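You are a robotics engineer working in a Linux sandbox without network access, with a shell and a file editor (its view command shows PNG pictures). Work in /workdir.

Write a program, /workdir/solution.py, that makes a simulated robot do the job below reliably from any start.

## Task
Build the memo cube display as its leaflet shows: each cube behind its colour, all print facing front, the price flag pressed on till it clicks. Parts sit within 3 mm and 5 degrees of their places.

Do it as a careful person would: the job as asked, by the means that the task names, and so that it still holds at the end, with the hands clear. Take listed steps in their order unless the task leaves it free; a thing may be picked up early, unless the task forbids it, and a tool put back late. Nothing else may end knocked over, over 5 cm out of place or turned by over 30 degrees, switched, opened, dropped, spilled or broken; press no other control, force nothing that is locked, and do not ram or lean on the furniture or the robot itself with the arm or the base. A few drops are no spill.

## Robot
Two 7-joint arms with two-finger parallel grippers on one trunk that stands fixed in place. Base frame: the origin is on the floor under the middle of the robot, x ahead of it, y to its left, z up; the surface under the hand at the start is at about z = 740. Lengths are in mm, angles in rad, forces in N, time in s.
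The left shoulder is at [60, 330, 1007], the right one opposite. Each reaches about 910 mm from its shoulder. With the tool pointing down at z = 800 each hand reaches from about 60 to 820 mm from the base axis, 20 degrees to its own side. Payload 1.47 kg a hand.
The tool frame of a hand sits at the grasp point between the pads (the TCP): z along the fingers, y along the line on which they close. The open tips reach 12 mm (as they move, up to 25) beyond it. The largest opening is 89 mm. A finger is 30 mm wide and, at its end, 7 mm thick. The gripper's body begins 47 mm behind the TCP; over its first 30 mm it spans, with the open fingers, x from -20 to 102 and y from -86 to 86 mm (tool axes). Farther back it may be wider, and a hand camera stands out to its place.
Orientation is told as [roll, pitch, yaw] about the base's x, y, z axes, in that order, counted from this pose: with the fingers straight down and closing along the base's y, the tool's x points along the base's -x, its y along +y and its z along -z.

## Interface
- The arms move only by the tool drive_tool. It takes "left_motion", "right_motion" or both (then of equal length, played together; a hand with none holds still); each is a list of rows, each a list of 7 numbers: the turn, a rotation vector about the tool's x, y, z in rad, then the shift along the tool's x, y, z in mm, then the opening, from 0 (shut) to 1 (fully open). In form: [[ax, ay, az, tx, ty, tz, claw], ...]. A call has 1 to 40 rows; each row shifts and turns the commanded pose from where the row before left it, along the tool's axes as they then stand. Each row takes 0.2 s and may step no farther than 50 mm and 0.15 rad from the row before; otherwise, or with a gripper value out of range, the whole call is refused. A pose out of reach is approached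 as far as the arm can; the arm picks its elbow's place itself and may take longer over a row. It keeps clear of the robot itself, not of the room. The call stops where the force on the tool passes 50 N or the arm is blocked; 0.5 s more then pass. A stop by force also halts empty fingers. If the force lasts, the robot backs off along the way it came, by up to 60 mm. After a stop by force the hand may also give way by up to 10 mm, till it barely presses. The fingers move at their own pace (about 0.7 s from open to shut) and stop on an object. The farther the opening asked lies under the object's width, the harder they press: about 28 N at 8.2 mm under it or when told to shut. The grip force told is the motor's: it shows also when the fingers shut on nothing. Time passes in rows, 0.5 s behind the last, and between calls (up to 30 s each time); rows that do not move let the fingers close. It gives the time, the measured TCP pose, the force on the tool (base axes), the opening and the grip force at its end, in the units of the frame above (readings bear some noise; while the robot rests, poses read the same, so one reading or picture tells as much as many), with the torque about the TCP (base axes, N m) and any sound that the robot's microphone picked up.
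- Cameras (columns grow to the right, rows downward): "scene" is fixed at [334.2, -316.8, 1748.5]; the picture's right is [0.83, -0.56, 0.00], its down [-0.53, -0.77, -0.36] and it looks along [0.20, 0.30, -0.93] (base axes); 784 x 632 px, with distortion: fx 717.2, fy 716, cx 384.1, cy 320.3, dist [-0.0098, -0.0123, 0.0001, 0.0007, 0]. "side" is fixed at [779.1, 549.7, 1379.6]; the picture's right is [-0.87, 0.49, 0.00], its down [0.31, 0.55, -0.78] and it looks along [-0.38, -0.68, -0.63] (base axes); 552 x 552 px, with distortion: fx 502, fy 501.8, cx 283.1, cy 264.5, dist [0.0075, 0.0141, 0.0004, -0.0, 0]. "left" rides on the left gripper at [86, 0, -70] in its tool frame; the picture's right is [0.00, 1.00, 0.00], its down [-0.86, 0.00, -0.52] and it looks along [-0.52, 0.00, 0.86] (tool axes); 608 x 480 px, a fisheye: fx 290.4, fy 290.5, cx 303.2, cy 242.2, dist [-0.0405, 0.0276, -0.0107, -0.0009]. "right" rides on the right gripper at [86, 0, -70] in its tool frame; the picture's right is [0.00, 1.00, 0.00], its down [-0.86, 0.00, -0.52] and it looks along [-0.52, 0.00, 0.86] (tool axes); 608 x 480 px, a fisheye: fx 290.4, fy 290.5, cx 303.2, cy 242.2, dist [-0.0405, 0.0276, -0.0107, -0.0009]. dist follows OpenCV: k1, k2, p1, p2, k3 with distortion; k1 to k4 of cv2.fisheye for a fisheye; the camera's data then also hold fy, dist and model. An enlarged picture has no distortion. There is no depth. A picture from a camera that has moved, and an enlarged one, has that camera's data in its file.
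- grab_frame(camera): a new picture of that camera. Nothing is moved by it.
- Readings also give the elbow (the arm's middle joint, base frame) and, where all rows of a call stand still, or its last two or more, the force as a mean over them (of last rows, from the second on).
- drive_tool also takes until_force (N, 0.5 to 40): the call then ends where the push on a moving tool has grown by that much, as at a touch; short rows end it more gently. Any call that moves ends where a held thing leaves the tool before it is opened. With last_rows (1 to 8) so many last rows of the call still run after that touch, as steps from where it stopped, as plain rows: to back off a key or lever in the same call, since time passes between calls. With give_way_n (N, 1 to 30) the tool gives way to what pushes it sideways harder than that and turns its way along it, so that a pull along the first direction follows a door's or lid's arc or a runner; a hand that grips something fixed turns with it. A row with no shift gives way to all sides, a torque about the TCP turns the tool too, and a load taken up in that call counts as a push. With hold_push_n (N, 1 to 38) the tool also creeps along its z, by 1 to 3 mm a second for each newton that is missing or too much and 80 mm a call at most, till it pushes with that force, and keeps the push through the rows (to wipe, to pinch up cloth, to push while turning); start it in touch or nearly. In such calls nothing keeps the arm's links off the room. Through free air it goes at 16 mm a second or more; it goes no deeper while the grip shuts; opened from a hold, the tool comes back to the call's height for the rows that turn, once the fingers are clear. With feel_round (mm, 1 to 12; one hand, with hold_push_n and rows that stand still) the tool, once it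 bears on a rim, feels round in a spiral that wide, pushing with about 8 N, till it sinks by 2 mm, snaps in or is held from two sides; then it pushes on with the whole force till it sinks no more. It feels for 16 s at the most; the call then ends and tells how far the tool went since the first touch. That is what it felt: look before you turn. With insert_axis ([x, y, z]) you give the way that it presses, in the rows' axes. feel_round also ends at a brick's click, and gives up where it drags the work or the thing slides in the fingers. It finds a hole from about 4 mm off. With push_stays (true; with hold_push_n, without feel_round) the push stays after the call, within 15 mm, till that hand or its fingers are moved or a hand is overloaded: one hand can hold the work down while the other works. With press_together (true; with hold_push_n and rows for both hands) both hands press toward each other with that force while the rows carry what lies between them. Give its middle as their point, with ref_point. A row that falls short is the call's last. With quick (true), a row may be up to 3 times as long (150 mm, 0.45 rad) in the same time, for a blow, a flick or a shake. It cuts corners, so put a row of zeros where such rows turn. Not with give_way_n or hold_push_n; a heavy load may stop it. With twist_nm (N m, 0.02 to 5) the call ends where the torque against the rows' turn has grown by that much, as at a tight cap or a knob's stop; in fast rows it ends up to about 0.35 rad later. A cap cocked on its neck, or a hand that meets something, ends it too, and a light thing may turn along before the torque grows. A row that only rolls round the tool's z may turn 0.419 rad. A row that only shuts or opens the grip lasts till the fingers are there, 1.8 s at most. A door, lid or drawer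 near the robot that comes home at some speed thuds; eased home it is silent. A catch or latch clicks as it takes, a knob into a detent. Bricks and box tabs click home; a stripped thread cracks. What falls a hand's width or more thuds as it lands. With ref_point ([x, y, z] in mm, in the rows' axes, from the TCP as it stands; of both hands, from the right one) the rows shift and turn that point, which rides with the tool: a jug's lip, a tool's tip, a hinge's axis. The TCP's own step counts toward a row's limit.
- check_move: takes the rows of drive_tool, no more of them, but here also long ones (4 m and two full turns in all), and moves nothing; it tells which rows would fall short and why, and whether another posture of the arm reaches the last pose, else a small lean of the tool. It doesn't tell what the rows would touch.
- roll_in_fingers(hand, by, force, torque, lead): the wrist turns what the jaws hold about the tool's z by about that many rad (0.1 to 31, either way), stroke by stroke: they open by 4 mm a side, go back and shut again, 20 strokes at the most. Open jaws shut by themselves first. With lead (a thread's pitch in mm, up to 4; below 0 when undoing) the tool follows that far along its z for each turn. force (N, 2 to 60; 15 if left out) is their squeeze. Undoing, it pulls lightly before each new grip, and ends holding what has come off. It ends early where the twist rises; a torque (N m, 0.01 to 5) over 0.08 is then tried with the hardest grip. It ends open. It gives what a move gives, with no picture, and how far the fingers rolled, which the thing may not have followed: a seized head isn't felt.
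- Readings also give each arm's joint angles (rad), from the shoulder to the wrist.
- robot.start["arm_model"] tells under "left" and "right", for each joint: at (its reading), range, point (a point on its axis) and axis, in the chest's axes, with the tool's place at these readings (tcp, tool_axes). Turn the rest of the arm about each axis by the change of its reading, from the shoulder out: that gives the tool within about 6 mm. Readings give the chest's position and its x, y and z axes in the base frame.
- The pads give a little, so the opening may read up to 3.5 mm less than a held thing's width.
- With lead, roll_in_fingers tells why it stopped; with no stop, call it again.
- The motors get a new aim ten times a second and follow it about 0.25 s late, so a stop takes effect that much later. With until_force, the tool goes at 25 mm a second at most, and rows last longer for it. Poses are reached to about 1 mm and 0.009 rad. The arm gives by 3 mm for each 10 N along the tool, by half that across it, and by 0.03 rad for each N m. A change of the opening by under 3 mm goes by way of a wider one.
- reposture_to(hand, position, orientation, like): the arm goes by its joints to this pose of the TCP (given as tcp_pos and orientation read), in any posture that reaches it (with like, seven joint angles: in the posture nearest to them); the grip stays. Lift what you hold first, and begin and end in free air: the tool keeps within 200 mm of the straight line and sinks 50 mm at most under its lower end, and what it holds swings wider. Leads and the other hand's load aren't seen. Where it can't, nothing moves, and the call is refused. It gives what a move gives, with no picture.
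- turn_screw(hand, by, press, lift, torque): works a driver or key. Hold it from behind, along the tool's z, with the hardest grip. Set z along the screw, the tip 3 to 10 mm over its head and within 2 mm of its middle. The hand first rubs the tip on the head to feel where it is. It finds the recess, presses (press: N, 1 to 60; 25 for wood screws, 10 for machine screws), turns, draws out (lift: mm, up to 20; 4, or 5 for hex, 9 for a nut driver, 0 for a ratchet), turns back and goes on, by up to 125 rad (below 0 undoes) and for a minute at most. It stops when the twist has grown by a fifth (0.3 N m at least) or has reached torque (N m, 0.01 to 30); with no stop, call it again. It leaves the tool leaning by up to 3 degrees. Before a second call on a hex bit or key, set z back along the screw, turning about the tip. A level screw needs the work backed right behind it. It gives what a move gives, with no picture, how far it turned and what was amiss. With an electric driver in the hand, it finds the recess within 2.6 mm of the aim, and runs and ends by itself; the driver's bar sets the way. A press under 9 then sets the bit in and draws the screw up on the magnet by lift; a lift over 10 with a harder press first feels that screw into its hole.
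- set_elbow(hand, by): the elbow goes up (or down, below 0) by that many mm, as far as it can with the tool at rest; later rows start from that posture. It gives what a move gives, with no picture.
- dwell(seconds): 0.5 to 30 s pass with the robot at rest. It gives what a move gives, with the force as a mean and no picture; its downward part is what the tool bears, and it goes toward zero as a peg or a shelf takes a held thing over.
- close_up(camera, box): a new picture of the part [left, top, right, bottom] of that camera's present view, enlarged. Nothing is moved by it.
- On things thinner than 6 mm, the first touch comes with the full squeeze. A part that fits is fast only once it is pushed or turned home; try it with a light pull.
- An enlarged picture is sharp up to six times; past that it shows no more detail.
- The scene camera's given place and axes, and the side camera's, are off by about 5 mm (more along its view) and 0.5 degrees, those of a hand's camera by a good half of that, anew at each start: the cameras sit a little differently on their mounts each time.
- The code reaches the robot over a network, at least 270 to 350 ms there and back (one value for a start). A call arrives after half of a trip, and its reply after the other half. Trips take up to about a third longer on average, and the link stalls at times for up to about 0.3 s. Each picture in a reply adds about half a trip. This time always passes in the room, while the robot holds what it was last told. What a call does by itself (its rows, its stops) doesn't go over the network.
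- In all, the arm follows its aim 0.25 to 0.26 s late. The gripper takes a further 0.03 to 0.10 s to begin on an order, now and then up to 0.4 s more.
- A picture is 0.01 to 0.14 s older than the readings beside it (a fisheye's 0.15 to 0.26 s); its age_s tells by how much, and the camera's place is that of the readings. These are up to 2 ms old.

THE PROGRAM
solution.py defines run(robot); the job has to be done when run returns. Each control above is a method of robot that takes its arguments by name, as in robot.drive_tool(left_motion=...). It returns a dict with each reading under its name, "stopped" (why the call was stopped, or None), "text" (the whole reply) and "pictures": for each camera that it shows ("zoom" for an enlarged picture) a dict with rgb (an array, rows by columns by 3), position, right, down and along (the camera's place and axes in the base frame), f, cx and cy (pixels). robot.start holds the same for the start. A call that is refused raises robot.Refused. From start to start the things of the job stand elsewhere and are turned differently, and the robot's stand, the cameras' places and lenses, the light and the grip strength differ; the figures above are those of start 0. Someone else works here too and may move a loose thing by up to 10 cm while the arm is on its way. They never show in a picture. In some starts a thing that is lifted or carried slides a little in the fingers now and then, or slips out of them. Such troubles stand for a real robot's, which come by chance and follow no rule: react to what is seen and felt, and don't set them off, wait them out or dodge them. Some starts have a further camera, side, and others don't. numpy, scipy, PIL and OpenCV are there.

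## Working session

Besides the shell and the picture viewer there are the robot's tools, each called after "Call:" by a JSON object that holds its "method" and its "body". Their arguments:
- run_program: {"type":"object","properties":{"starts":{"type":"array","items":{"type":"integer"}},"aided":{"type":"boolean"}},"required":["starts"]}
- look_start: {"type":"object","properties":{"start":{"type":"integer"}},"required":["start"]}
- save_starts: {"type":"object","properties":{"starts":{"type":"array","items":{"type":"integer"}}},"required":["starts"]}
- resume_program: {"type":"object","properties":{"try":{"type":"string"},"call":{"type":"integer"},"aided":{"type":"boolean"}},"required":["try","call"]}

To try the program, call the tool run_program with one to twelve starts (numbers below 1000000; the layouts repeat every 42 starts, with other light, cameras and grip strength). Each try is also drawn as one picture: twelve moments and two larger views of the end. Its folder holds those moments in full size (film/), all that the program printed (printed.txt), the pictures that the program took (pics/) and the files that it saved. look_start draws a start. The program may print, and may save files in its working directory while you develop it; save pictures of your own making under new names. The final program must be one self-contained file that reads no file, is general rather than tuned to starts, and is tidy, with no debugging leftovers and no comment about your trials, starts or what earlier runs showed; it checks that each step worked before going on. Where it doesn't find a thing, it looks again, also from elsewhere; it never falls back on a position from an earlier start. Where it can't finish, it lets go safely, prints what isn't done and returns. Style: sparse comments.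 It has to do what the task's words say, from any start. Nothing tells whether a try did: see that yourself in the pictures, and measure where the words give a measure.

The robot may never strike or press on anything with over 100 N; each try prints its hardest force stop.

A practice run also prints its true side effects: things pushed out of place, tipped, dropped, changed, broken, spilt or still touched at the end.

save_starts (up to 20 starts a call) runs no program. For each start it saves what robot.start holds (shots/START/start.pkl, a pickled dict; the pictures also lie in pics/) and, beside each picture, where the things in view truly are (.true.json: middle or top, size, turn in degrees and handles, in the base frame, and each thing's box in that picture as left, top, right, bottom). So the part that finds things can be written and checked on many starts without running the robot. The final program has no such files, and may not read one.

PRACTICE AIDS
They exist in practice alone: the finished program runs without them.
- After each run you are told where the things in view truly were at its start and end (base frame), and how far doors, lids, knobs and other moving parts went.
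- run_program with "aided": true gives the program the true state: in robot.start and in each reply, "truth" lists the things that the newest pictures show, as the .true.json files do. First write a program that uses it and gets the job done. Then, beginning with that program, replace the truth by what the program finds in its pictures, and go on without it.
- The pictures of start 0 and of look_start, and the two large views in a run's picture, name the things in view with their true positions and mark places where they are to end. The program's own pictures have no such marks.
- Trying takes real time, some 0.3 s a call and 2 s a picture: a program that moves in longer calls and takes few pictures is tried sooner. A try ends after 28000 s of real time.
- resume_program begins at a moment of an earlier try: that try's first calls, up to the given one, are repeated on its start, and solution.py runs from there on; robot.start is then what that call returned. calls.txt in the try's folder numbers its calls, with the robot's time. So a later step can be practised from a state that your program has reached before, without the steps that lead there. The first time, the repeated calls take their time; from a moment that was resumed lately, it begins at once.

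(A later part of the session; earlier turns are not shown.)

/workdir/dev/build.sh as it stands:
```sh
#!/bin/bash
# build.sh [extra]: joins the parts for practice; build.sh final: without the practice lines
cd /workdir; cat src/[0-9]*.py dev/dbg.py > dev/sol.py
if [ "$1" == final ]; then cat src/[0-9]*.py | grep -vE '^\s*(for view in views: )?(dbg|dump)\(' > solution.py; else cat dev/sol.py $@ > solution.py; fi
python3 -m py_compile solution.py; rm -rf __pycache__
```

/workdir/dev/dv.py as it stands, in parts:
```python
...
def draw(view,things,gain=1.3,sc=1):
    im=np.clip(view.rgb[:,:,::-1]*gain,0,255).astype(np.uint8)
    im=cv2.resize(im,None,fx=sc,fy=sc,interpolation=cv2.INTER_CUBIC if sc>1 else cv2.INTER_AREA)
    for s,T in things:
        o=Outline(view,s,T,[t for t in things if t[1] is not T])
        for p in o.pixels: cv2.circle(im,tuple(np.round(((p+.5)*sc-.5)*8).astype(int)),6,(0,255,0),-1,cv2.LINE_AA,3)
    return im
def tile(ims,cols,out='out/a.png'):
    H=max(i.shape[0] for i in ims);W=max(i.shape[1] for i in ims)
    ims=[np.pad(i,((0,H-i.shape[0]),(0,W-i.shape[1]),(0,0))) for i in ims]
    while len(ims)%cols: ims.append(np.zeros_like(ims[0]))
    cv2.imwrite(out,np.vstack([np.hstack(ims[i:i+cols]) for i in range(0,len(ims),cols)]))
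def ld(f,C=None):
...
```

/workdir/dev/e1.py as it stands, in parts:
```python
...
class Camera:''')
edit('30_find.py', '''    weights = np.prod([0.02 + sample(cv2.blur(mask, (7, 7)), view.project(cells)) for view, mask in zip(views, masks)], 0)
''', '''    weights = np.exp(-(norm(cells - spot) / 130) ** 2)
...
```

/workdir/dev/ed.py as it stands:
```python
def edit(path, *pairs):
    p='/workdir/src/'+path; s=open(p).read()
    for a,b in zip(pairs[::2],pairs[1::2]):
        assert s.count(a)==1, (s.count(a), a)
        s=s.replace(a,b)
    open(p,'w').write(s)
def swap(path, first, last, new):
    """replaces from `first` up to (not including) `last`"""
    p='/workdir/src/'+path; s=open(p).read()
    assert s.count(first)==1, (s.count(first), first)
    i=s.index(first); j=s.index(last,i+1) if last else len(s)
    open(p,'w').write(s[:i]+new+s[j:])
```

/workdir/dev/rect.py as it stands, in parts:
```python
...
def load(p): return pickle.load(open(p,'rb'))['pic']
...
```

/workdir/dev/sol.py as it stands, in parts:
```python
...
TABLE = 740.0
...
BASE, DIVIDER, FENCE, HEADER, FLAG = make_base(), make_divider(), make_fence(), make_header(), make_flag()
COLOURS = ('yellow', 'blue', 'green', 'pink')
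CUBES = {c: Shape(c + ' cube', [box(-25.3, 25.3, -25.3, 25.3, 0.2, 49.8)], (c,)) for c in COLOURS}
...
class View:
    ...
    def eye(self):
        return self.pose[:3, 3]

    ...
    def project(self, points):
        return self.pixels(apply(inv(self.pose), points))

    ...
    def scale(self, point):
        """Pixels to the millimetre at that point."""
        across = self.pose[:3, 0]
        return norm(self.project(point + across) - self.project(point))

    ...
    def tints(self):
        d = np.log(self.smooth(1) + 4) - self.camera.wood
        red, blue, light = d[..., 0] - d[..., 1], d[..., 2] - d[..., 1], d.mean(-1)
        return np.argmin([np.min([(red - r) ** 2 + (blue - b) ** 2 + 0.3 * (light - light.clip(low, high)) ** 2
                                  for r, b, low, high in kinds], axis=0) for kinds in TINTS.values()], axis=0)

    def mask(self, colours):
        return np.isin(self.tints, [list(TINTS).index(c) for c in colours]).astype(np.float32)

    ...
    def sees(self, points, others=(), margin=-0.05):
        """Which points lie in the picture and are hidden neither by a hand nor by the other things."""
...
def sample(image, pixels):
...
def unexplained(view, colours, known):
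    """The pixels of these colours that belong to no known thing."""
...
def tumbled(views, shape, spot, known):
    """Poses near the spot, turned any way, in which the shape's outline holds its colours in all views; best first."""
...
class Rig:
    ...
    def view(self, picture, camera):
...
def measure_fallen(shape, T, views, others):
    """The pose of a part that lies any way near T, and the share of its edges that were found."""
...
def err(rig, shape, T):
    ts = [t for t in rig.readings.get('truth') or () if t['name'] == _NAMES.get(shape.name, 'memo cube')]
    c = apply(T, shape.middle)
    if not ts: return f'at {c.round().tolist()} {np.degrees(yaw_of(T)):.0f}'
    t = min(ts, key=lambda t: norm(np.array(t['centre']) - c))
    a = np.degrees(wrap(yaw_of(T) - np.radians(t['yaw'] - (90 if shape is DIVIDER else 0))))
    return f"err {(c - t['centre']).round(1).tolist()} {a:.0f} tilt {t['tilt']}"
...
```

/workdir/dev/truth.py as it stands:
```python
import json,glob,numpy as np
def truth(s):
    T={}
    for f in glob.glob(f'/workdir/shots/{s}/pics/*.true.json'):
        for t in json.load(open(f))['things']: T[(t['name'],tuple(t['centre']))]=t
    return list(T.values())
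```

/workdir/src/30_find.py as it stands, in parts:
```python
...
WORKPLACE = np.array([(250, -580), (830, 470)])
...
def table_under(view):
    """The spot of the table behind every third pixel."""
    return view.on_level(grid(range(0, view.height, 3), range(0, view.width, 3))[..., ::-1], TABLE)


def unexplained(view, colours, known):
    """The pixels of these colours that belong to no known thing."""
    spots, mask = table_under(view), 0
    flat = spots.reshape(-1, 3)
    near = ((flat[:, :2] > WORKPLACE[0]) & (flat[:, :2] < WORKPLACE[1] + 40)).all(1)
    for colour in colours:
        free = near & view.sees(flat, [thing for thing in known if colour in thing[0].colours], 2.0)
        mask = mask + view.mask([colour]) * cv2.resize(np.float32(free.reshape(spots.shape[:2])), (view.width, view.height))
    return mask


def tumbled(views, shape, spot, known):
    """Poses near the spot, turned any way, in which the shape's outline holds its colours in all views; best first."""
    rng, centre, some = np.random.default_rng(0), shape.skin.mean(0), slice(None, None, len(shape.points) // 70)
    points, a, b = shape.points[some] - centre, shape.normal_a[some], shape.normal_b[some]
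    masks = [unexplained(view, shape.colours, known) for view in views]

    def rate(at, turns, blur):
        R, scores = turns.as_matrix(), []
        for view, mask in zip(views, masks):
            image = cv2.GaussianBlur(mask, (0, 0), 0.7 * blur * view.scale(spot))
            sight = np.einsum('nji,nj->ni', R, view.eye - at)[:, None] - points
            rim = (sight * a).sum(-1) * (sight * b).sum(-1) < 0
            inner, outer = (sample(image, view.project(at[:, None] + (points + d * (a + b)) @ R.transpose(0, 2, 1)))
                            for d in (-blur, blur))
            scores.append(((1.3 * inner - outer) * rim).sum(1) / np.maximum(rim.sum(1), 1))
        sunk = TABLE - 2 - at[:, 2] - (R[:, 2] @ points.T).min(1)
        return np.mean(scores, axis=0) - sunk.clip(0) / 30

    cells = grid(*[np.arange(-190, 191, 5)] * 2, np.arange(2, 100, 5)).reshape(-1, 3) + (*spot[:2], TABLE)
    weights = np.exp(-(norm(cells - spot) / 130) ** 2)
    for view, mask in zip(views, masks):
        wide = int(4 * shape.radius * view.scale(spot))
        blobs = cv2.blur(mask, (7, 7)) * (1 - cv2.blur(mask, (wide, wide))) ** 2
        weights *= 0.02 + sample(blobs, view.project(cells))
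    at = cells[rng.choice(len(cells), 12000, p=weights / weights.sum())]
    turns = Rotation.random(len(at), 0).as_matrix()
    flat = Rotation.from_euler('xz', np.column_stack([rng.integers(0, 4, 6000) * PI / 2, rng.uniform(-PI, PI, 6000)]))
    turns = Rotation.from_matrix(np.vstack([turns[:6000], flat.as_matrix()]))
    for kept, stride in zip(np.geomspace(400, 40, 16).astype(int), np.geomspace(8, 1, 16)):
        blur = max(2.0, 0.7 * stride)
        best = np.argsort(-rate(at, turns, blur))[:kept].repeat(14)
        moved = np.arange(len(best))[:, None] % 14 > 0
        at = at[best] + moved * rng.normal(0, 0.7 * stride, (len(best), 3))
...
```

```bash
cd /workdir/dev && cat > t12.py <<'EOF'
from dv import *
import sol, os, collections
sol.dbg=lambda *a,**k: None
SH={s.name:s for s in (BASE,DIVIDER,FENCE,HEADER,FLAG,*CUBES.values())}
class R: pass
def groups(pattern):
    g=collections.defaultdict(list)
    for f in sorted(glob.glob(pattern)): g[f.rsplit('_',2)[0]].append(f)
    return g
for key,fs in groups(f'/workdir/runs/{sys.argv[1]}/v*_{sys.argv[2]}.pkl').items():
    d=pickle.load(open(fs[0],'rb')); shape=SH[d['shape']]
    if len(sys.argv)>3 and sys.argv[3] not in shape.name: continue
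    known=[(SH[n],U) for n,U in d['known']]; vs=[ld(f) for f in fs]; r=R(); r.readings={'truth':d['truth']}
    t=time.time()
    if sys.argv[2]=='hunt':
        g=tumbled(vs,shape,d['spot'],known)
        print(key[14:],shape.name,'was',err(r,shape,d['T']),'| now',round(g[0][0],2),err(r,shape,g[0][1]),round(time.time()-t,1),flush=True)
    else:
        T,s=measure_fallen(shape,d['guess'],vs,known)
        print(key[14:],shape.name,'was',err(r,shape,d['T']),'| now',round(s,2),err(r,shape,T),flush=True)
EOF
python3 t12.py '021_*' hunt 2>&1 | cut -c1-190; python3 t12.py '021_*' hunted flag | cut -c1-190
```

```text
021_start0/v069 divider was err [147.4, 160.3, 22.0] -109 tilt 0 | now 0.66 err [147.2, 158.8, 21.6] -106 tilt 0 4.0
021_start0/v1041 blue cube was err [0.9, -0.3, -1.8] -110 tilt 47 | now 0.61 err [0.8, 0.0, -1.3] -174 tilt 47 4.0
021_start0/v1099 header was err [1.3, 0.3, -1.4] -0 tilt 79 | now 0.86 err [0.6, -0.2, -1.7] -0 tilt 79 3.8
021_start0/v1122 header was err [0.9, 0.3, -1.4] 0 tilt 79 | now 0.87 err [1.6, -0.1, -1.2] -0 tilt 79 4.1
021_start0/v1146 header was err [1.3, 0.3, -1.2] -1 tilt 79 | now 0.87 err [0.7, 0.2, -0.9] -0 tilt 79 3.8
021_start0/v1192 flag was err [1.5, -1.4, -1.1] -176 tilt 90 | now 0.72 err [1.1, -1.1, -1.3] -177 tilt 90 3.9
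021_start0/v1217 flag was err [1.6, -0.7, -1.7] 2 tilt 90 | now 0.7 err [1.3, -0.7, -1.7] 2 tilt 90 4.1
021_start0/v1242 flag was err [2.2, -1.2, -0.5] -177 tilt 90 | now 0.69 err [2.0, -1.4, -1.0] -177 tilt 90 4.0
021_start0/v542 divider was err [0.8, 0.8, -0.6] -152 tilt 90 | now 1.02 err [0.8, 0.3, -0.7] -153 tilt 90 3.4
021_start0/v794 divider was err [0.6, 1.2, 2.6] 179 tilt 0 | now 0.77 err [1.3, 1.0, 1.0] 179 tilt 0 3.3
021_start0/v835 divider was err [191.6, -10.6, 23.6] 75 tilt 5 | now 0.82 err [191.1, -11.3, 24.0] 76 tilt 5 3.5
021_start0/v853 divider was err [191.2, -11.4, 23.9] 75 tilt 5 | now 0.74 err [195.2, 86.7, 4.2] 82 tilt 5 3.7
021_start0/v871 divider was err [1.5, 0.4, 1.9] 178 tilt 5 | now 0.73 err [2.4, 0.7, 1.1] -2 tilt 5 3.5
021_start0/v938 fence was err [1.4, 0.0, 1.5] 180 tilt 90 | now 0.52 err [0.7, 0.6, 0.0] 180 tilt 90 3.5
021_start27/v074 divider was err [-0.3, 1.2, -0.3] 125 tilt 90 | now 1.02 err [-0.2, 1.0, 0.2] 124 tilt 90 3.2
021_start27/v178 divider was err [-0.5, 0.5, 0.2] 123 tilt 90 | now 1.03 err [-0.4, 0.6, 0.1] 123 tilt 90 3.7
021_start27/v204 divider was err [-0.4, 0.7, 0.3] 124 tilt 90 | now 1.02 err [-0.3, 0.8, 0.7] 124 tilt 90 3.5
021_start27/v229 divider was err [-0.3, 1.1, -0.1] 123 tilt 90 | now 1.03 err [-0.4, 1.3, -0.2] 124 tilt 90 3.5
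021_start27/v255 divider was err [0.2, 0.6, -0.0] 124 tilt 90 | now 1.02 err [-0.1, 0.1, 0.1] 124 tilt 90 4.0
021_start27/v300 fence was err [-4.0, 285.2, -179.4] -62 tilt 16 | now 0.4 err [-172.4, 154.5, -105.8] -85 tilt 16 4.4
021_start27/v350 fence was err [323.0, 299.7, 33.4] 92 tilt 90 | now 0.45 err [-2.3, 3.8, 4.5] 178 tilt 90 3.8
021_start27/v433 fence was err [-0.8, 0.6, 0.3] 179 tilt 90 | now 0.58 err [-0.9, 0.3, 1.0] 180 tilt 90 3.6
021_start27/v466 fence was err [0.3, -0.4, 0.2] -179 tilt 90 | now 0.71 err [-0.0, -0.6, 0.3] -180 tilt 90 4.0
021_start27/v525 blue cube was err [0.2, -1.1, -0.8] 179 tilt 0 | now 0.77 err [0.2, -1.1, -0.1] 180 tilt 0 3.6
021_start27/v602 header was err [-1.4, -0.7, -2.0] -1 tilt 67 | now 0.98 err [-0.9, -0.1, -1.6] -0 tilt 67 3.5
021_start27/v625 header was err [-1.2, -0.1, -1.7] -1 tilt 67 | now 0.96 err [-1.1, -0.6, -0.9] -0 tilt 67 3.5
021_start27/v649 header was err [-0.6, -0.4, -2.0] -0 tilt 67 | now 0.97 err [-0.8, -0.8, -0.9] -1 tilt 67 3.3
021_start27/v726 flag was err [-0.7, 0.4, 1.3] -179 tilt 0 | now 0.66 err [-0.5, -0.2, -0.2] -178 tilt 0 3.8
021_start27/v753 flag was err [-2.8, 0.6, -0.5] -2 tilt 100 | now 0.67 err [-2.8, 0.8, -0.3] -2 tilt 100 3.8
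021_start27/v786 flag was err [-1.1, -0.6, -1.9] -179 tilt 100 | now 0.86 err [-1.0, -0.6, -1.5] -179 tilt 100 3.8
021_start27/v813 flag was err [-0.7, -0.4, -1.8] 180 tilt 100 | now 0.84 err [-0.9, -0.6, -2.0] -179 tilt 100 4.5
021_start28/v108 divider was err [0.4, -0.1, -0.9] -61 tilt 90 | now 0.97 err [0.9, 0.4, -0.7] -62 tilt 90 3.9
021_start28/v228 fence was err [-1.3, 2.3, 3.2] -1 tilt 0 | now 0.55 err [-4.3, 3.5, 0.0] -0 tilt 0 4.7
021_start28/v300 blue cube was err [-2.2, -0.1, 1.2] -88 tilt 0 | now 0.63 err [-1.5, -0.7, 1.4] -179 tilt 0 3.9
021_start28/v361 header was err [-0.1, 1.2, -1.5] 0 tilt 75 | now 0.86 err [-0.1, 0.2, -2.8] 0 tilt 75 3.4
021_start28/v471 flag was err [-17.6, -6.6, 24.0] -177 tilt 100 | now 0.62 err [-17.7, -8.1, 24.7] -178 tilt 100 3.7
021_start28/v535 flag was err [0.1, 0.1, -1.9] -3 tilt 100 | now 0.53 err [-18.6, -10.4, 24.1] -179 tilt 100 3.9
021_start28/v595 flag was err [-18.1, -9.8, 25.1] -177 tilt 100 | now 0.49 err [-18.0, -10.7, 25.1] -178 tilt 100 3.7
021_start28/v658 flag was err [-19.0, -8.8, 24.0] 180 tilt 100 | now 0.57 err [-18.6, -9.0, 24.7] 179 tilt 100 4.0
021_start3/v106 divider was err [-1.7, -0.9, 0.3] 40 tilt 90 | now 0.61 err [-0.4, 0.4, 2.5] -16 tilt 90 3.7
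021_start3/v163 divider was err [-0.4, -0.1, -0.8] -11 tilt 90 | now 0.63 err [0.1, -0.4, -1.3] 40 tilt 90 3.4
021_start3/v181 divider was err [-1.8, -0.3, -1.3] 131 tilt 90 | now 0.59 err [-2.4, 0.5, 4.2] -156 tilt 90 3.6
021_start3/v198 divider was err [0.2, -0.2, -0.3] -5 tilt 90 | now 0.64 err [-0.4, -0.0, -0.9] 175 tilt 90 3.4
021_start3/v215 divider was err [-1.4, -0.6, 0.1] 151 tilt 90 | now 0.63 err [-0.1, -0.1, 0.9] 63 tilt 90 4.0
021_start3/v256 fence was err [0.8, 0.3, 1.3] -0 tilt 90 | now 0.69 err [1.2, 0.1, 0.4] -0 tilt 90 4.1
021_start3/v276 fence was err [1.4, 0.1, -0.3] -0 tilt 90 | now 0.68 err [0.1, 0.1, 1.1] -0 tilt 90 4.0
021_start3/v296 fence was err [0.8, 0.2, 1.5] 0 tilt 90 | now 0.68 err [0.9, 0.1, -0.1] -0 tilt 90 3.7
021_start3/v339 blue cube was err [0.1, 0.7, -1.2] 0 tilt 90 | now 0.55 err [-0.1, 0.1, 0.5] 92 tilt 90 4.1
021_start3/v379 blue cube was err [0.8, 0.7, -0.1] 178 tilt 67 | now 0.63 err [1.9, 0.5, 3.5] 87 tilt 67 3.8
021_start3/v420 blue cube was err [-8.0, -2.4, 12.0] -90 tilt 90 | now 0.54 err [-7.8, -2.6, 9.7] 89 tilt 90 3.9
021_start3/v487 header was err [0.1, 0.2, 2.3] 0 tilt 1 | now 0.53 err [-0.4, 0.5, 1.3] 1 tilt 1 4.5
021_start3/v549 flag was err [3.6, -0.7, 3.0] 5 tilt 101 | now 0.6 err [3.3, -0.3, 3.3] 4 tilt 101 4.9
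021_start3/v583 flag was err [1.0, 27.3, 26.5] -179 tilt 100 | now 0.5 err [2.0, 27.3, 26.9] 177 tilt 100 4.5
021_start3/v605 flag was err [32.0, -209.4, 99.4] -138 tilt 100 | now 0.03 err [143.2, -204.5, 60.1] 121 tilt 100 4.5
021_start3/v666 flag was err [6.1, -565.0, 39.9] 55 tilt 100 | now 0.0 err [153.5, -457.9, 75.1] 136 tilt 100 4.0
021_start32/v149 divider was err [-1.0, 1.1, -2.3] 59 tilt 90 | now 0.85 err [-0.6, 0.9, -1.7] 60 tilt 90 3.9
021_start32/v182 divider was err [-0.5, 0.4, 0.2] -29 tilt 90 | now 0.89 err [-1.5, 0.5, -0.8] 149 tilt 90 3.9
021_start32/v269 fence was err [-2.1, -0.4, 1.2] -180 tilt 90 | now 0.69 err [-1.0, 0.3, 1.8] 1 tilt 90 3.5
021_start32/v362 blue cube was err [0.1, 0.3, 1.2] 179 tilt 0 | now 0.53 err [-0.0, 0.6, 0.9] 1 tilt 0 3.6
021_start32/v418 header was err [-1.6, -0.1, 0.1] 0 tilt 90 | now 0.96 err [-1.3, -0.2, -0.8] -0 tilt 90 3.6
021_start32/v510 flag was err [-1.0, -1.3, 0.9] -179 tilt 0 | now 0.49 err [-0.5, -1.7, 0.2] 179 tilt 0 4.3
021_start32/v535 flag was err [-0.3, -0.8, -0.3] 180 tilt 0 | now 0.48 err [-0.1, -1.4, -1.0] 1 tilt 0 4.0
021_start32/v560 flag was err [0.3, -1.0, -1.3] -179 tilt 0 | now 0.49 err [-0.5, -1.0, 0.5] 180 tilt 0 4.0
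021_start0/v1198 flag was err [0.6, -0.3, -0.1] 0 tilt 90 | now 0.88 err [0.6, -0.3, -0.1] 0 tilt 90
021_start0/v1223 flag was err [0.6, 0.4, -0.5] -0 tilt 90 | now 0.87 err [0.6, 0.4, -0.5] -0 tilt 90
021_start0/v1248 flag was err [0.9, -0.1, 0.4] -0 tilt 90 | now 0.93 err [0.9, -0.1, 0.4] -0 tilt 90
021_start27/v732 flag was err [-0.7, -0.1, 0.3] 0 tilt 0 | now 0.94 err [-0.7, -0.1, 0.3] 0 tilt 0
021_start27/v759 flag was err [-0.7, 0.4, -0.3] -0 tilt 100 | now 0.86 err [-0.7, 0.4, -0.3] -0 tilt 100
021_start27/v793 flag was err [-0.9, 0.3, -0.8] -1 tilt 100 | now 0.94 err [-0.9, 0.3, -0.8] -1 tilt 100
021_start27/v820 flag was err [-0.9, 0.2, -0.6] -1 tilt 100 | now 0.91 err [-0.9, 0.2, -0.6] -1 tilt 100
021_start28/v477 flag was err [-17.0, -7.8, 26.4] 1 tilt 100 | now 0.86 err [-0.5, 0.6, -0.2] 1 tilt 100
021_start28/v541 flag was err [-0.7, 0.8, 0.1] 1 tilt 100 | now 0.8 err [-0.7, 0.8, 0.1] 1 tilt 100
021_start28/v601 flag was err [-17.0, -7.7, 26.9] 1 tilt 100 | now 0.84 err [-0.5, 0.7, 0.1] 1 tilt 100
021_start28/v664 flag was err [-17.2, -7.4, 26.3] 1 tilt 100 | now 0.85 err [-0.6, 0.7, -0.1] 1 tilt 100
021_start3/v555 flag was err [0.7, -0.0, 0.4] 0 tilt 101 | now 0.83 err [0.7, -0.0, 0.4] 0 tilt 101
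021_start3/v590 flag was err [-4.5, 24.8, 24.5] 2 tilt 100 | now 0.45 err [-7.7, 44.6, 8.0] -0 tilt 100
021_start3/v597 flag was err [-3.2, 18.4, 27.1] 0 tilt 100 | now 0.89 err [-0.1, 0.2, 0.3] 0 tilt 100
021_start32/v516 flag was err [0.0, -0.4, 0.0] 0 tilt 0 | now 0.93 err [0.0, -0.4, 0.0] 0 tilt 0
021_start32/v541 flag was err [-0.2, -0.4, -0.2] 0 tilt 0 | now 0.93 err [-0.2, -0.4, -0.2] 0 tilt 0
021_start32/v566 flag was err [-0.2, -0.2, 0.3] -0 tilt 0 | now 0.86 err [-0.2, -0.2, 0.3] -0 tilt 0
```

```bash
cd /workdir/dev && cat > t13.py <<'EOF'
from dv import *
SH={s.name:s for s in (BASE,DIVIDER,FENCE,HEADER,FLAG,*CUBES.values())}
ims=[]
for f in sys.argv[1:]:
    d=pickle.load(open(f,'rb')); shape=SH[d['shape']]; v=ld(f); known=[(SH[n],U) for n,U in d['known']]
    im=draw(v,[]); 
    a=unexplained(v,['dark'],known); b=unexplained(v,['grey'],known)
    m=np.dstack([b*255,v.mask(['grey'])*90,a*255]).astype(np.uint8)
    ims+= [im,m]
tile(ims[::2]+ims[1::2],len(ims)//2,'/workdir/out/a.png')
EOF
python3 t13.py ../runs/021_start0/v069_*hunt.pkl
```

```text
(no output)
```

View /workdir/out/a.png

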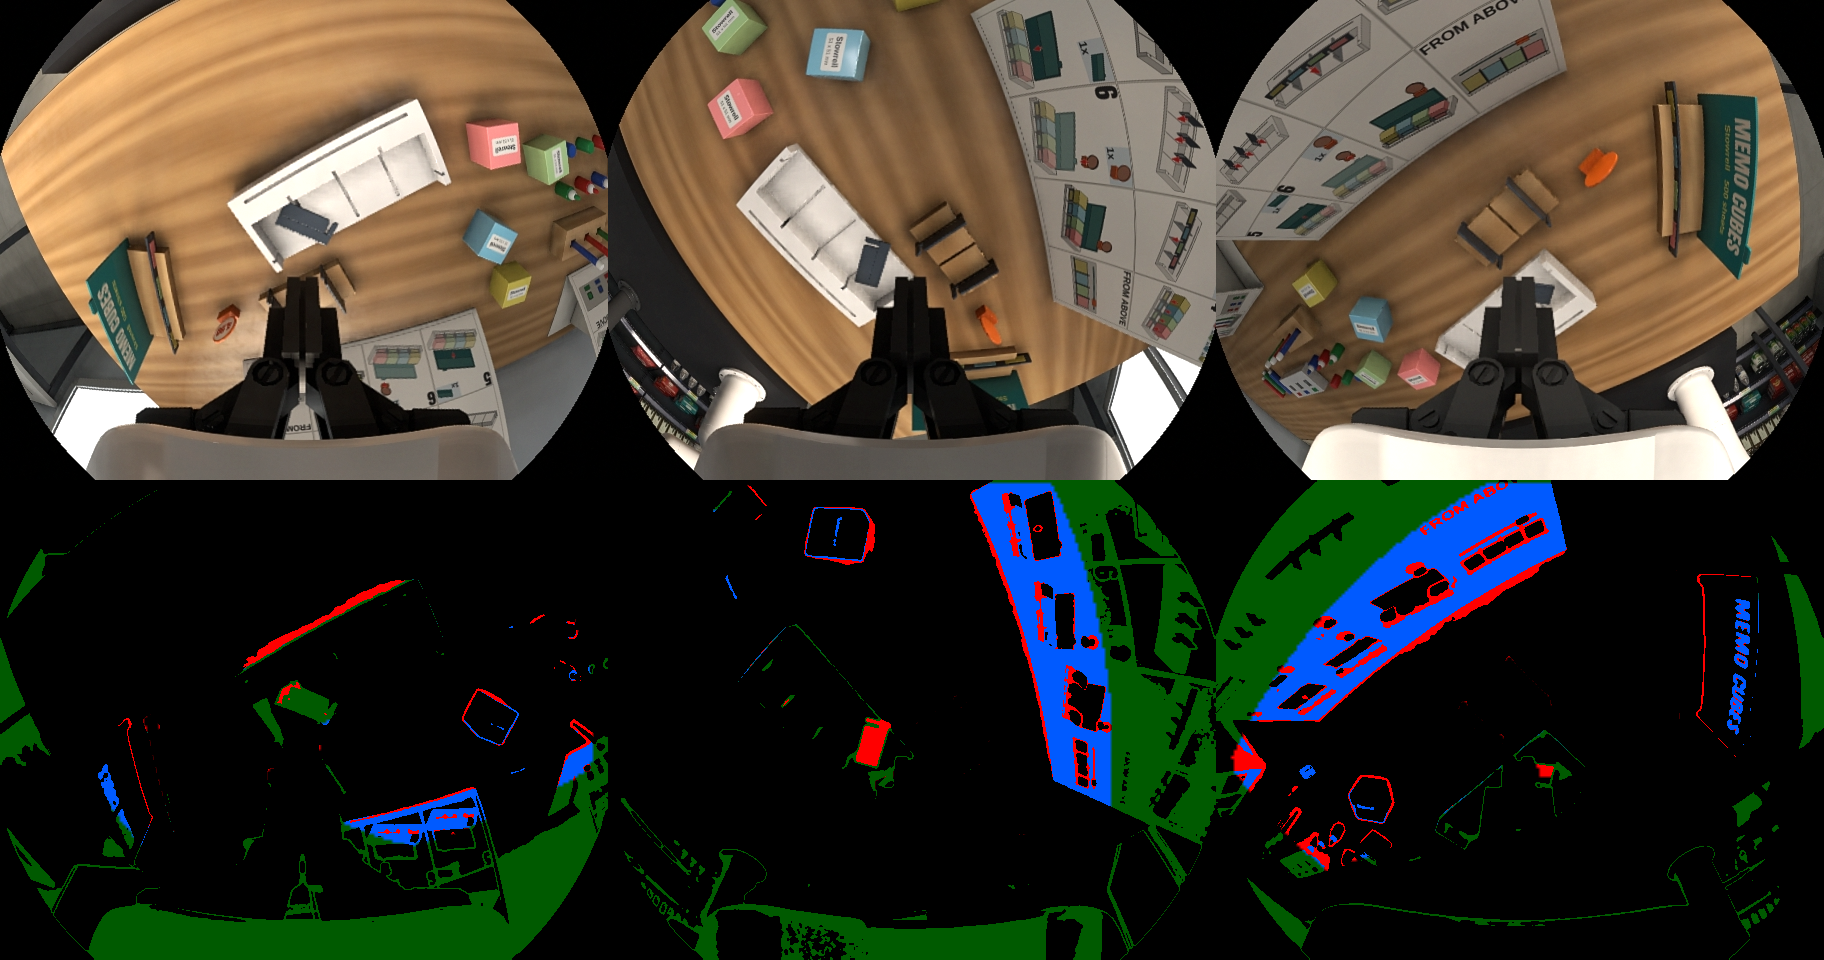

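```bash
cd /workdir/dev && cat > e3.py <<'EOF'
from ed import *
swap('30_find.py', 'def unexplained(', 'def tumbled(', '''def unexplained(view, colours, known):
    """The pixels of these colours that belong neither to a known part nor to something larger than a part."""
    spots, mask = table_under(view), 0
    flat, size = spots.reshape(-1, 3), spots.shape[:2]
    foreign = np.uint8((view.tints[::3, ::3] != 0) & (view.sees(flat, known) | ~view.sees(flat)).reshape(size))
    side = int(130 / 3 * view.focal[0] / (view.eye[2] - TABLE))
    large = cv2.dilate(cv2.morphologyEx(foreign, cv2.MORPH_OPEN, np.ones((side, side))), np.ones((7, 7)))
    near = ((spots[..., :2] > WORKPLACE[0]) & (spots[..., :2] < WORKPLACE[1] + 40)).all(-1) & (large == 0)
    for colour in colours:
        alike = [(shape, T) for shape, T in known if colour in shape.colours and shape is not BASE]
        free = np.float32(near & view.sees(flat, alike, 2.0).reshape(size))
        mask = mask + view.mask([colour]) * cv2.resize(free, (view.width, view.height))
    return mask


''')
edit('30_find.py', '''        wide = int(4 * shape.radius * view.scale(spot))
        blobs = cv2.blur(mask, (7, 7)) * (1 - cv2.blur(mask, (wide, wide))) ** 2
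        weights *= 0.02 + sample(blobs, view.project(cells))
''', '''        weights *= 0.02 + sample(cv2.blur(mask, (7, 7)), view.project(cells))
''')
EOF
python3 e3.py; cd ..; dev/build.sh dev/drop.py; cd dev; python3 t12.py '021_*' hunt divider 2>&1 | sed 's/was.*|//' | cut -c1-190;  python3 t12.py '021_*' hunt fence 2>&1 | sed 's/was.*|//';  python3 t12.py '021_start2*' hunt header 2>&1 | sed 's/was.*|//'
```

```text
021_start0/v069 divider  now 0.72 err [0.4, 0.3, -0.7] 107 tilt 90 3.9
021_start0/v542 divider  now 1.02 err [0.3, 0.7, -1.4] -152 tilt 90 4.0
021_start0/v794 divider  now 0.79 err [123.3, 50.6, 32.7] 73 tilt 0 4.8
021_start0/v835 divider  now 0.84 err [191.2, -10.0, 25.1] 74 tilt 5 4.2
021_start0/v853 divider  now 0.83 err [191.7, -9.0, 24.3] 74 tilt 5 4.1
021_start0/v871 divider  now 0.89 err [0.0, -0.8, -1.1] 77 tilt 90 4.4
021_start27/v074 divider  now 1.03 err [-0.1, 1.3, -0.6] 124 tilt 90 4.1
021_start27/v178 divider  now 1.02 err [-0.5, 0.6, 0.1] 124 tilt 90 4.3
021_start27/v204 divider  now 1.02 err [-0.5, 0.7, 0.1] 124 tilt 90 3.9
021_start27/v229 divider  now 1.03 err [-0.1, 1.0, 0.2] 124 tilt 90 3.8
021_start27/v255 divider  now 1.02 err [-0.3, 0.5, -0.8] 124 tilt 90 4.2
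021_start28/v108 divider  now 0.97 err [0.3, 0.6, -0.7] 120 tilt 90 4.8
021_start3/v106 divider  now 0.61 err [0.4, -0.4, 0.2] -5 tilt 90 4.4
021_start3/v163 divider  now 0.61 err [-0.5, 0.1, 0.7] -1 tilt 90 3.6
021_start3/v181 divider  now 0.58 err [0.1, 0.3, -1.1] 165 tilt 90 3.8
021_start3/v198 divider  now 0.64 err [-1.1, -0.5, 0.4] -29 tilt 90 3.5
021_start3/v215 divider  now 0.63 err [-0.5, -1.0, -1.5] 172 tilt 90 3.8
021_start32/v149 divider  now 0.85 err [-0.8, 0.9, -1.7] 59 tilt 90 3.5
021_start32/v182 divider  now 0.9 err [-0.9, 0.4, -0.3] -30 tilt 90 3.8
021_start0/v938 fence  now 0.26 err [-117.0, 145.5, 5.8] -112 tilt 90 3.8
021_start27/v300 fence  now 0.43 err [-176.3, 145.8, -164.0] 97 tilt 16 3.7
021_start27/v350 fence  now 0.37 err [129.4, 289.1, 83.1] -42 tilt 90 4.0
021_start27/v433 fence  now 0.58 err [-0.6, 0.7, -0.1] 180 tilt 90 3.6
021_start27/v466 fence  now 0.7 err [-0.1, -0.2, -0.6] -179 tilt 90 3.6
021_start28/v228 fence  now 0.57 err [-1.1, 0.6, -1.4] -0 tilt 0 3.9
021_start3/v256 fence  now 0.68 err [0.4, -0.3, -0.2] -0 tilt 90 3.7
021_start3/v276 fence  now 0.69 err [0.4, 0.3, 0.1] -0 tilt 90 3.7
021_start3/v296 fence  now 0.68 err [0.6, 0.0, 1.1] -0 tilt 90 3.8
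021_start32/v269 fence  now 0.73 err [-0.2, 0.2, 0.3] -180 tilt 90 3.5
021_start27/v602 header  now 0.98 err [-1.0, -0.6, -0.7] -0 tilt 67 3.7
021_start27/v625 header  now 0.97 err [-0.9, -0.9, -1.7] -0 tilt 67 3.4
021_start27/v649 header  now 0.97 err [-1.4, -0.5, -1.2] -1 tilt 67 3.8
021_start28/v361 header  now 0.86 err [-0.6, 0.0, -2.5] 0 tilt 75 3.7
```

```bash
cd /workdir/dev && cat > t13.py <<'EOF'
from dv import *
SH={s.name:s for s in (BASE,DIVIDER,FENCE,HEADER,FLAG,*CUBES.values())}
ims=[]
for f in sys.argv[1:]:
    d=pickle.load(open(f,'rb')); shape=SH[d['shape']]; v=ld(f); known=[(SH[n],U) for n,U in d['known']]
    im=draw(v,[],1.0); 
    a=unexplained(v,['dark'],known); b=unexplained(v,['grey'],known)
    im[a>.5]=(0,0,255); im[b>.5]=(255,0,0)
    ims+= [im]
tile(ims,3,'/workdir/out/a.png')
EOF
python3 t13.py ../runs/021_start0/v835_*hunt.pkl ../runs/021_start0/v938_*hunt.pkl ../runs/021_start27/v350_*hunt.pkl
```

```text
(no output)
```

View /workdir/out/a.png

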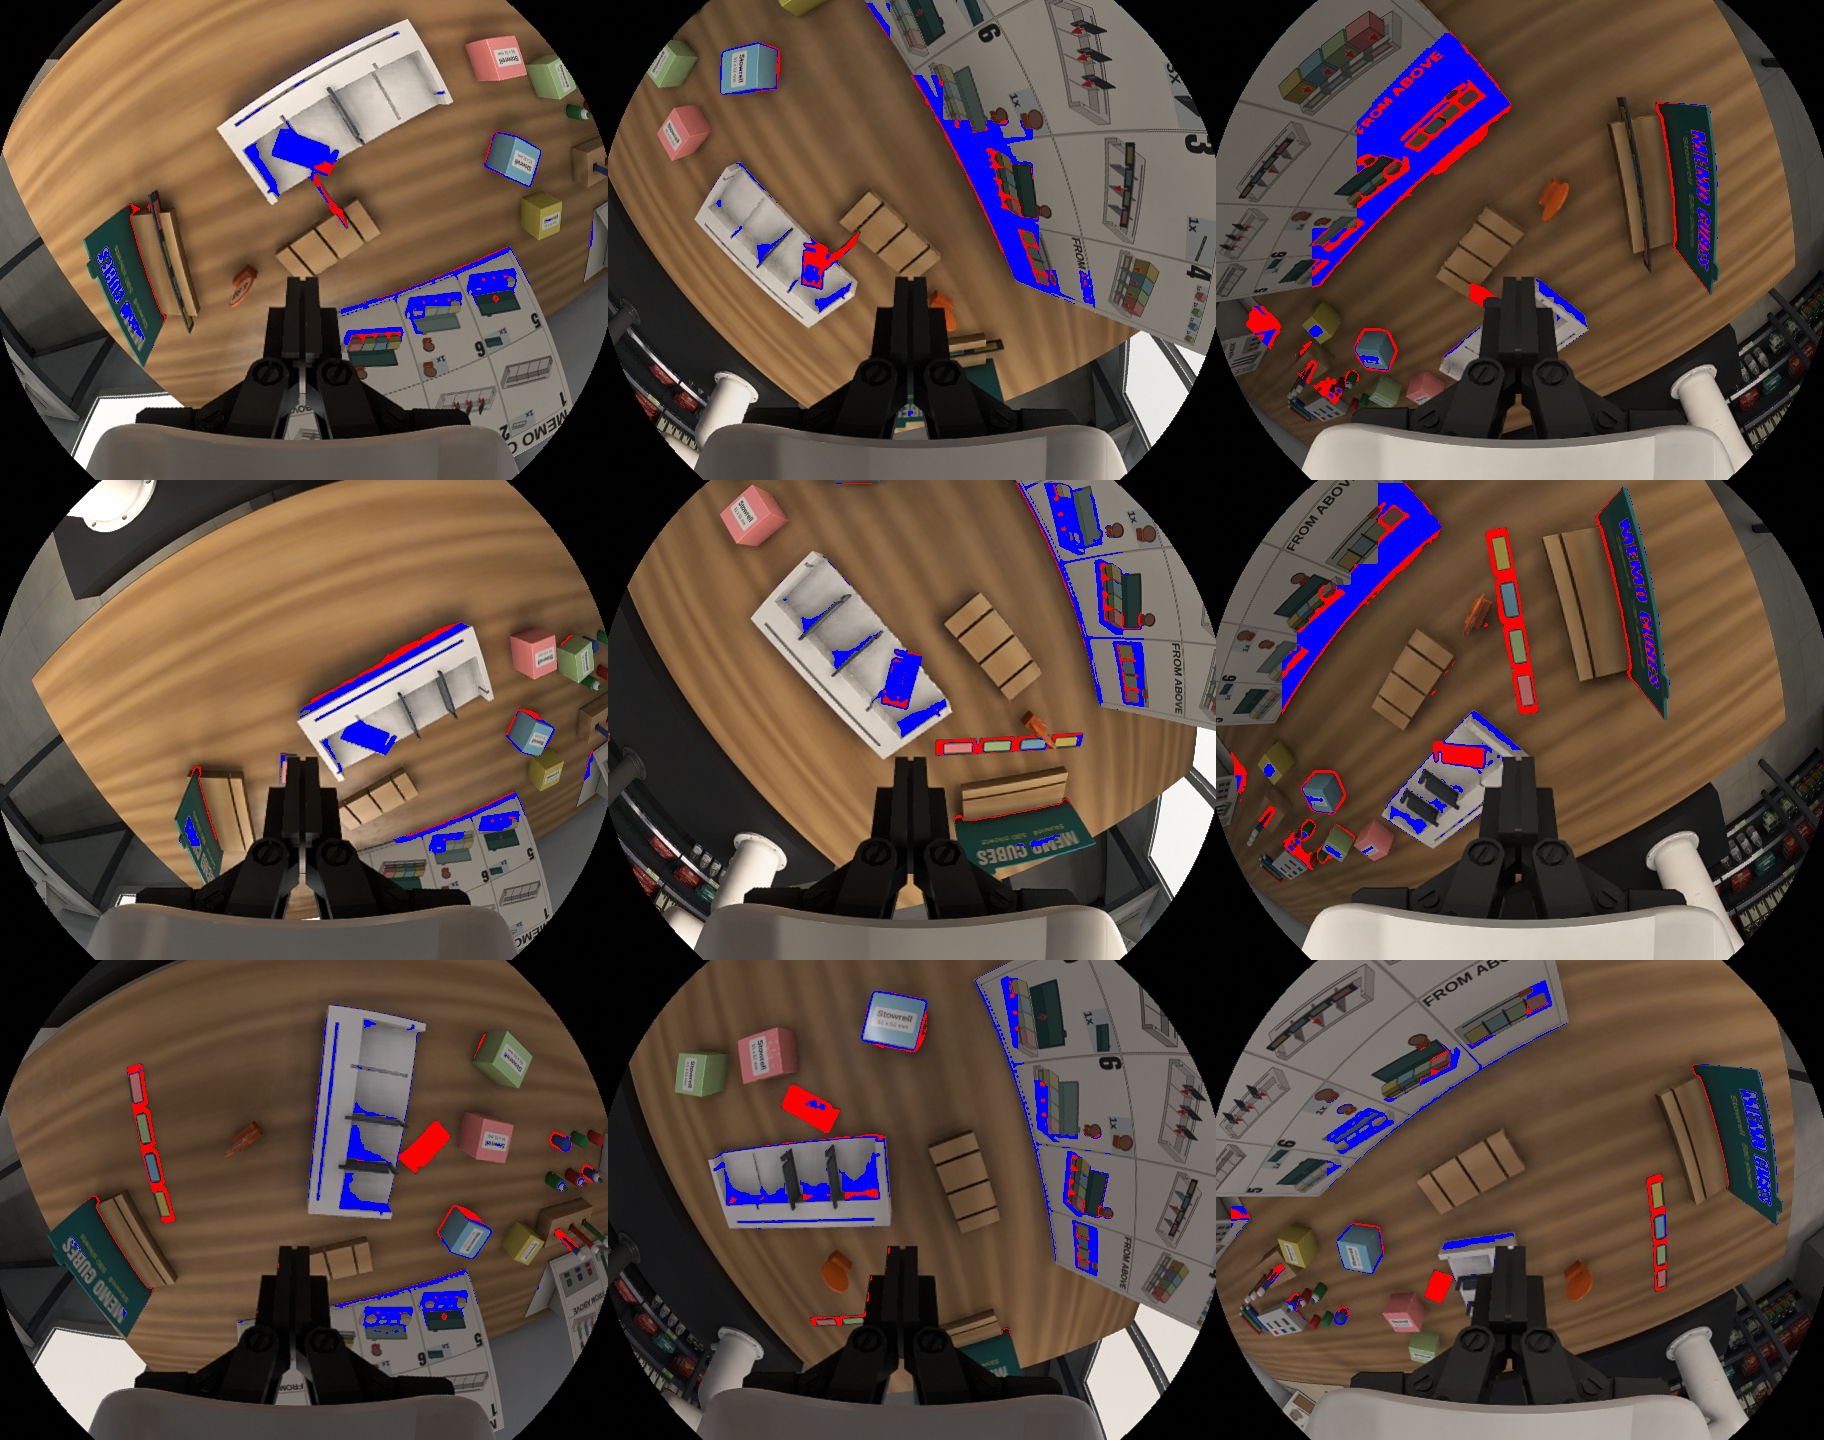

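```bash
cd /workdir/dev && cat > e4.py <<'EOF'
from ed import *
swap('30_find.py', 'def unexplained(', '    for colour in colours:\n        alike', '''def unexplained(view, colours, known):
    """The pixels of these colours that belong neither to a known part nor to what stands round the workplace."""
    spots, mask = table_under(view), 0
    flat, size = spots.reshape(-1, 3), spots.shape[:2]
    near = ((spots[..., :2] > WORKPLACE[0]) & (spots[..., :2] < WORKPLACE[1] + 40)).all(-1)
    foreign = np.uint8((view.tints[::3, ::3] != 0) & view.sees(flat, known).reshape(size))
    _, blobs = cv2.connectedComponents(cv2.morphologyEx(foreign, cv2.MORPH_OPEN, np.ones((4, 4))))
    near &= cv2.dilate(np.uint8(np.isin(blobs, blobs[~near]) & (blobs > 0)), np.ones((7, 7))) == 0
''')
edit('30_find.py', '''        weights *= 0.02 + sample(cv2.blur(mask, (7, 7)), view.project(cells))
''', '''        weights *= np.where(view.sees(cells), 0.02 + sample(cv2.blur(mask, (7, 7)), view.project(cells)), 0.15)
''')
EOF
python3 e4.py; cd ..; dev/build.sh dev/drop.py; cd dev; (python3 t12.py '021_start[03]' hunt 2>&1 | sed 's/was.*|//' | cut -c5-190 > /tmp/a.txt &  python3 t12.py '021_start[23]?' hunt 2>&1 | sed 's/was.*|//' | cut -c5-190 > /tmp/b.txt; wait); cat /tmp/a.txt /tmp/b.txt | grep -vE "err \[-?[0-4]\.[0-9], -?[0-4]\.[0-9], -?[0-4]\.[0-9]\]"; cat /tmp/a.txt /tmp/b.txt | wc -l
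```

```text
start0/v938 fence  now 0.33 err [-179.1, 203.2, 16.6] -53 tilt 90 5.1
start3/v420 blue cube  now 0.53 err [-7.2, -2.5, 11.7] -177 tilt 90 4.6
start3/v583 flag  now 0.51 err [1.7, 27.5, 27.1] 179 tilt 100 5.1
start3/v605 flag  now 0.02 err [155.3, -218.8, 74.1] -31 tilt 100 5.5
start3/v666 flag  now 0.0 err [150.7, -497.1, 40.0] 50 tilt 100 5.4
start27/v300 fence  now 0.4 err [-172.3, 156.6, -149.9] 96 tilt 16 5.2
start27/v350 fence  now 0.36 err [76.7, 242.2, 99.5] -151 tilt 90 4.6
start27/v466 fence  now 0.39 err [155.3, -97.0, 77.2] -117 tilt 90 5.1
start28/v471 flag  now 0.62 err [-17.7, -6.7, 25.2] -179 tilt 100 5.1
start28/v535 flag  now 0.54 err [-19.8, -9.2, 23.6] 180 tilt 100 5.0
start28/v595 flag  now 0.49 err [-17.6, -9.5, 24.3] -180 tilt 100 5.2
start28/v658 flag  now 0.57 err [-18.9, -8.6, 24.6] 180 tilt 100 5.0
63
```

```bash
cd /workdir/dev && cat > e5.py <<'EOF'
from ed import *
edit('30_find.py', 'unexplained(view, shape.colours, known) for view', 'unexplained(view, shape.colours + COLOURS * (shape is FENCE), known) for view')
EOF
python3 e5.py; cd ..; dev/build.sh dev/drop.py; cd dev; python3 t12.py '021_*' hunt fence 2>&1 | sed 's/was.*|//' | cut -c5-190; python3 t13.py ../runs/021_start27/v466_*hunt.pkl
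```

```text
start0/v938 fence  now 0.58 err [4.0, -0.1, 2.7] 180 tilt 90 3.7
start27/v300 fence  now 0.36 err [-317.3, 171.1, -171.0] 10 tilt 16 3.8
start27/v350 fence  now 0.7 err [-0.8, 3.0, 2.8] 179 tilt 90 4.1
start27/v433 fence  now 0.78 err [-0.9, 0.9, 0.1] 179 tilt 90 4.3
start27/v466 fence  now 0.32 err [41.7, 60.4, 82.8] -165 tilt 90 4.8
start28/v228 fence  now 0.59 err [-4.2, 3.4, 0.1] 1 tilt 0 4.4
start3/v256 fence  now 0.87 err [0.9, 0.1, -0.6] 0 tilt 90 4.2
start3/v276 fence  now 0.86 err [2.1, 0.3, -0.2] -0 tilt 90 4.4
start3/v296 fence  now 0.87 err [-0.3, 0.5, -0.1] -180 tilt 90 4.2
start32/v269 fence  now 0.73 err [-0.5, 0.2, 0.9] 0 tilt 90 5.2
```

View /workdir/out/a.png

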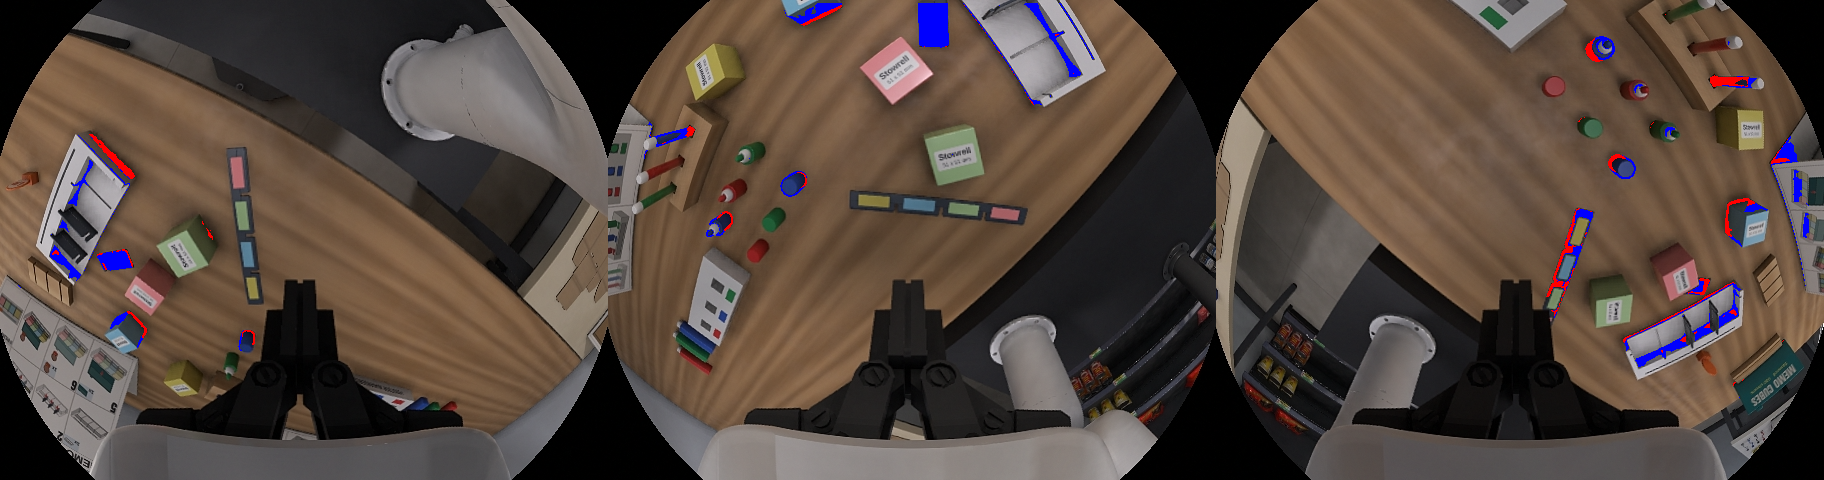

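```bash
cd /workdir/dev && cat > e6.py <<'EOF'
from ed import *
edit('30_find.py', '''    near &= cv2.dilate(np.uint8(np.isin(blobs, blobs[~near]) & (blobs > 0)), np.ones((7, 7))) == 0
''', '''    outside = np.bincount(blobs.ravel(), ~near.ravel()) > 0.35 * np.bincount(blobs.ravel())
    near &= cv2.dilate(np.uint8(outside[blobs] & (blobs > 0)), np.ones((7, 7))) == 0
''')
EOF
python3 e6.py; cd ..; dev/build.sh dev/drop.py; cd dev; (python3 t12.py '021_start27' hunt fence 2>&1 | sed 's/was.*|//' | cut -c5-190 & python3 t12.py '021_start0' hunt divider 2>&1 | sed 's/was.*|//' | cut -c5-190; wait); python3 - <<'EOF'
import re,builtins,ast
src=open('/workdir/solution.py').read()
tree=ast.parse(src)
names={n.id for n in ast.walk(tree) if isinstance(n,ast.Name) and isinstance(n.ctx,ast.Load)}
defined={n.id for n in ast.walk(tree) if isinstance(n,ast.Name) and isinstance(n.ctx,ast.Store)}|{n.name for n in ast.walk(tree) if isinstance(n,(ast.FunctionDef,ast.ClassDef))}|{a.arg for n in ast.walk(tree) if isinstance(n,ast.arguments) for a in n.args+n.kwonlyargs+[x for x in (n.vararg,n.kwarg) if x]}|{(a.asname or a.name) for n in ast.walk(tree) if isinstance(n,(ast.Import,ast.ImportFrom)) for a in n.names}|{n.name for n in ast.walk(tree) if isinstance(n,ast.ExceptHandler)}
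print('undefined',names-defined-set(dir(builtins)))
attrs={n.attr for n in ast.walk(tree) if isinstance(n,ast.Attribute) and isinstance(n.ctx,ast.Load) and isinstance(n.value,ast.Name) and n.value.id in('self','arm','giver','taker','watcher')}
have={n.attr for n in ast.walk(tree) if isinstance(n,ast.Attribute) and isinstance(n.ctx,ast.Store)}|defined
print('attrs',attrs-have)
EOF
```

```text
start27/v300 fence  now 0.46 err [-171.3, 160.5, -163.0] -83 tilt 16 5.5
start27/v350 fence  now 0.68 err [4.9, 2.0, 3.6] 1 tilt 90 5.4
start27/v433 fence  now 0.78 err [-0.9, 0.9, 0.1] 179 tilt 90 5.4
start27/v466 fence  now 0.85 err [1.1, 0.1, -0.3] -179 tilt 90 5.0
start0/v069 divider  now 0.72 err [0.6, -0.1, -1.3] 107 tilt 90 5.2
start0/v542 divider  now 1.02 err [0.3, 0.5, -1.3] -152 tilt 90 4.8
start0/v794 divider  now 0.78 err [0.9, 0.3, 0.8] -180 tilt 0 4.6
start0/v835 divider  now 0.75 err [1.6, -1.2, -1.3] -179 tilt 5 4.7
start0/v853 divider  now 0.78 err [1.0, -0.1, -2.2] 180 tilt 5 3.6
start0/v871 divider  now 0.89 err [-0.0, -1.0, -1.5] 77 tilt 90 3.3
undefined set()
attrs set()
```

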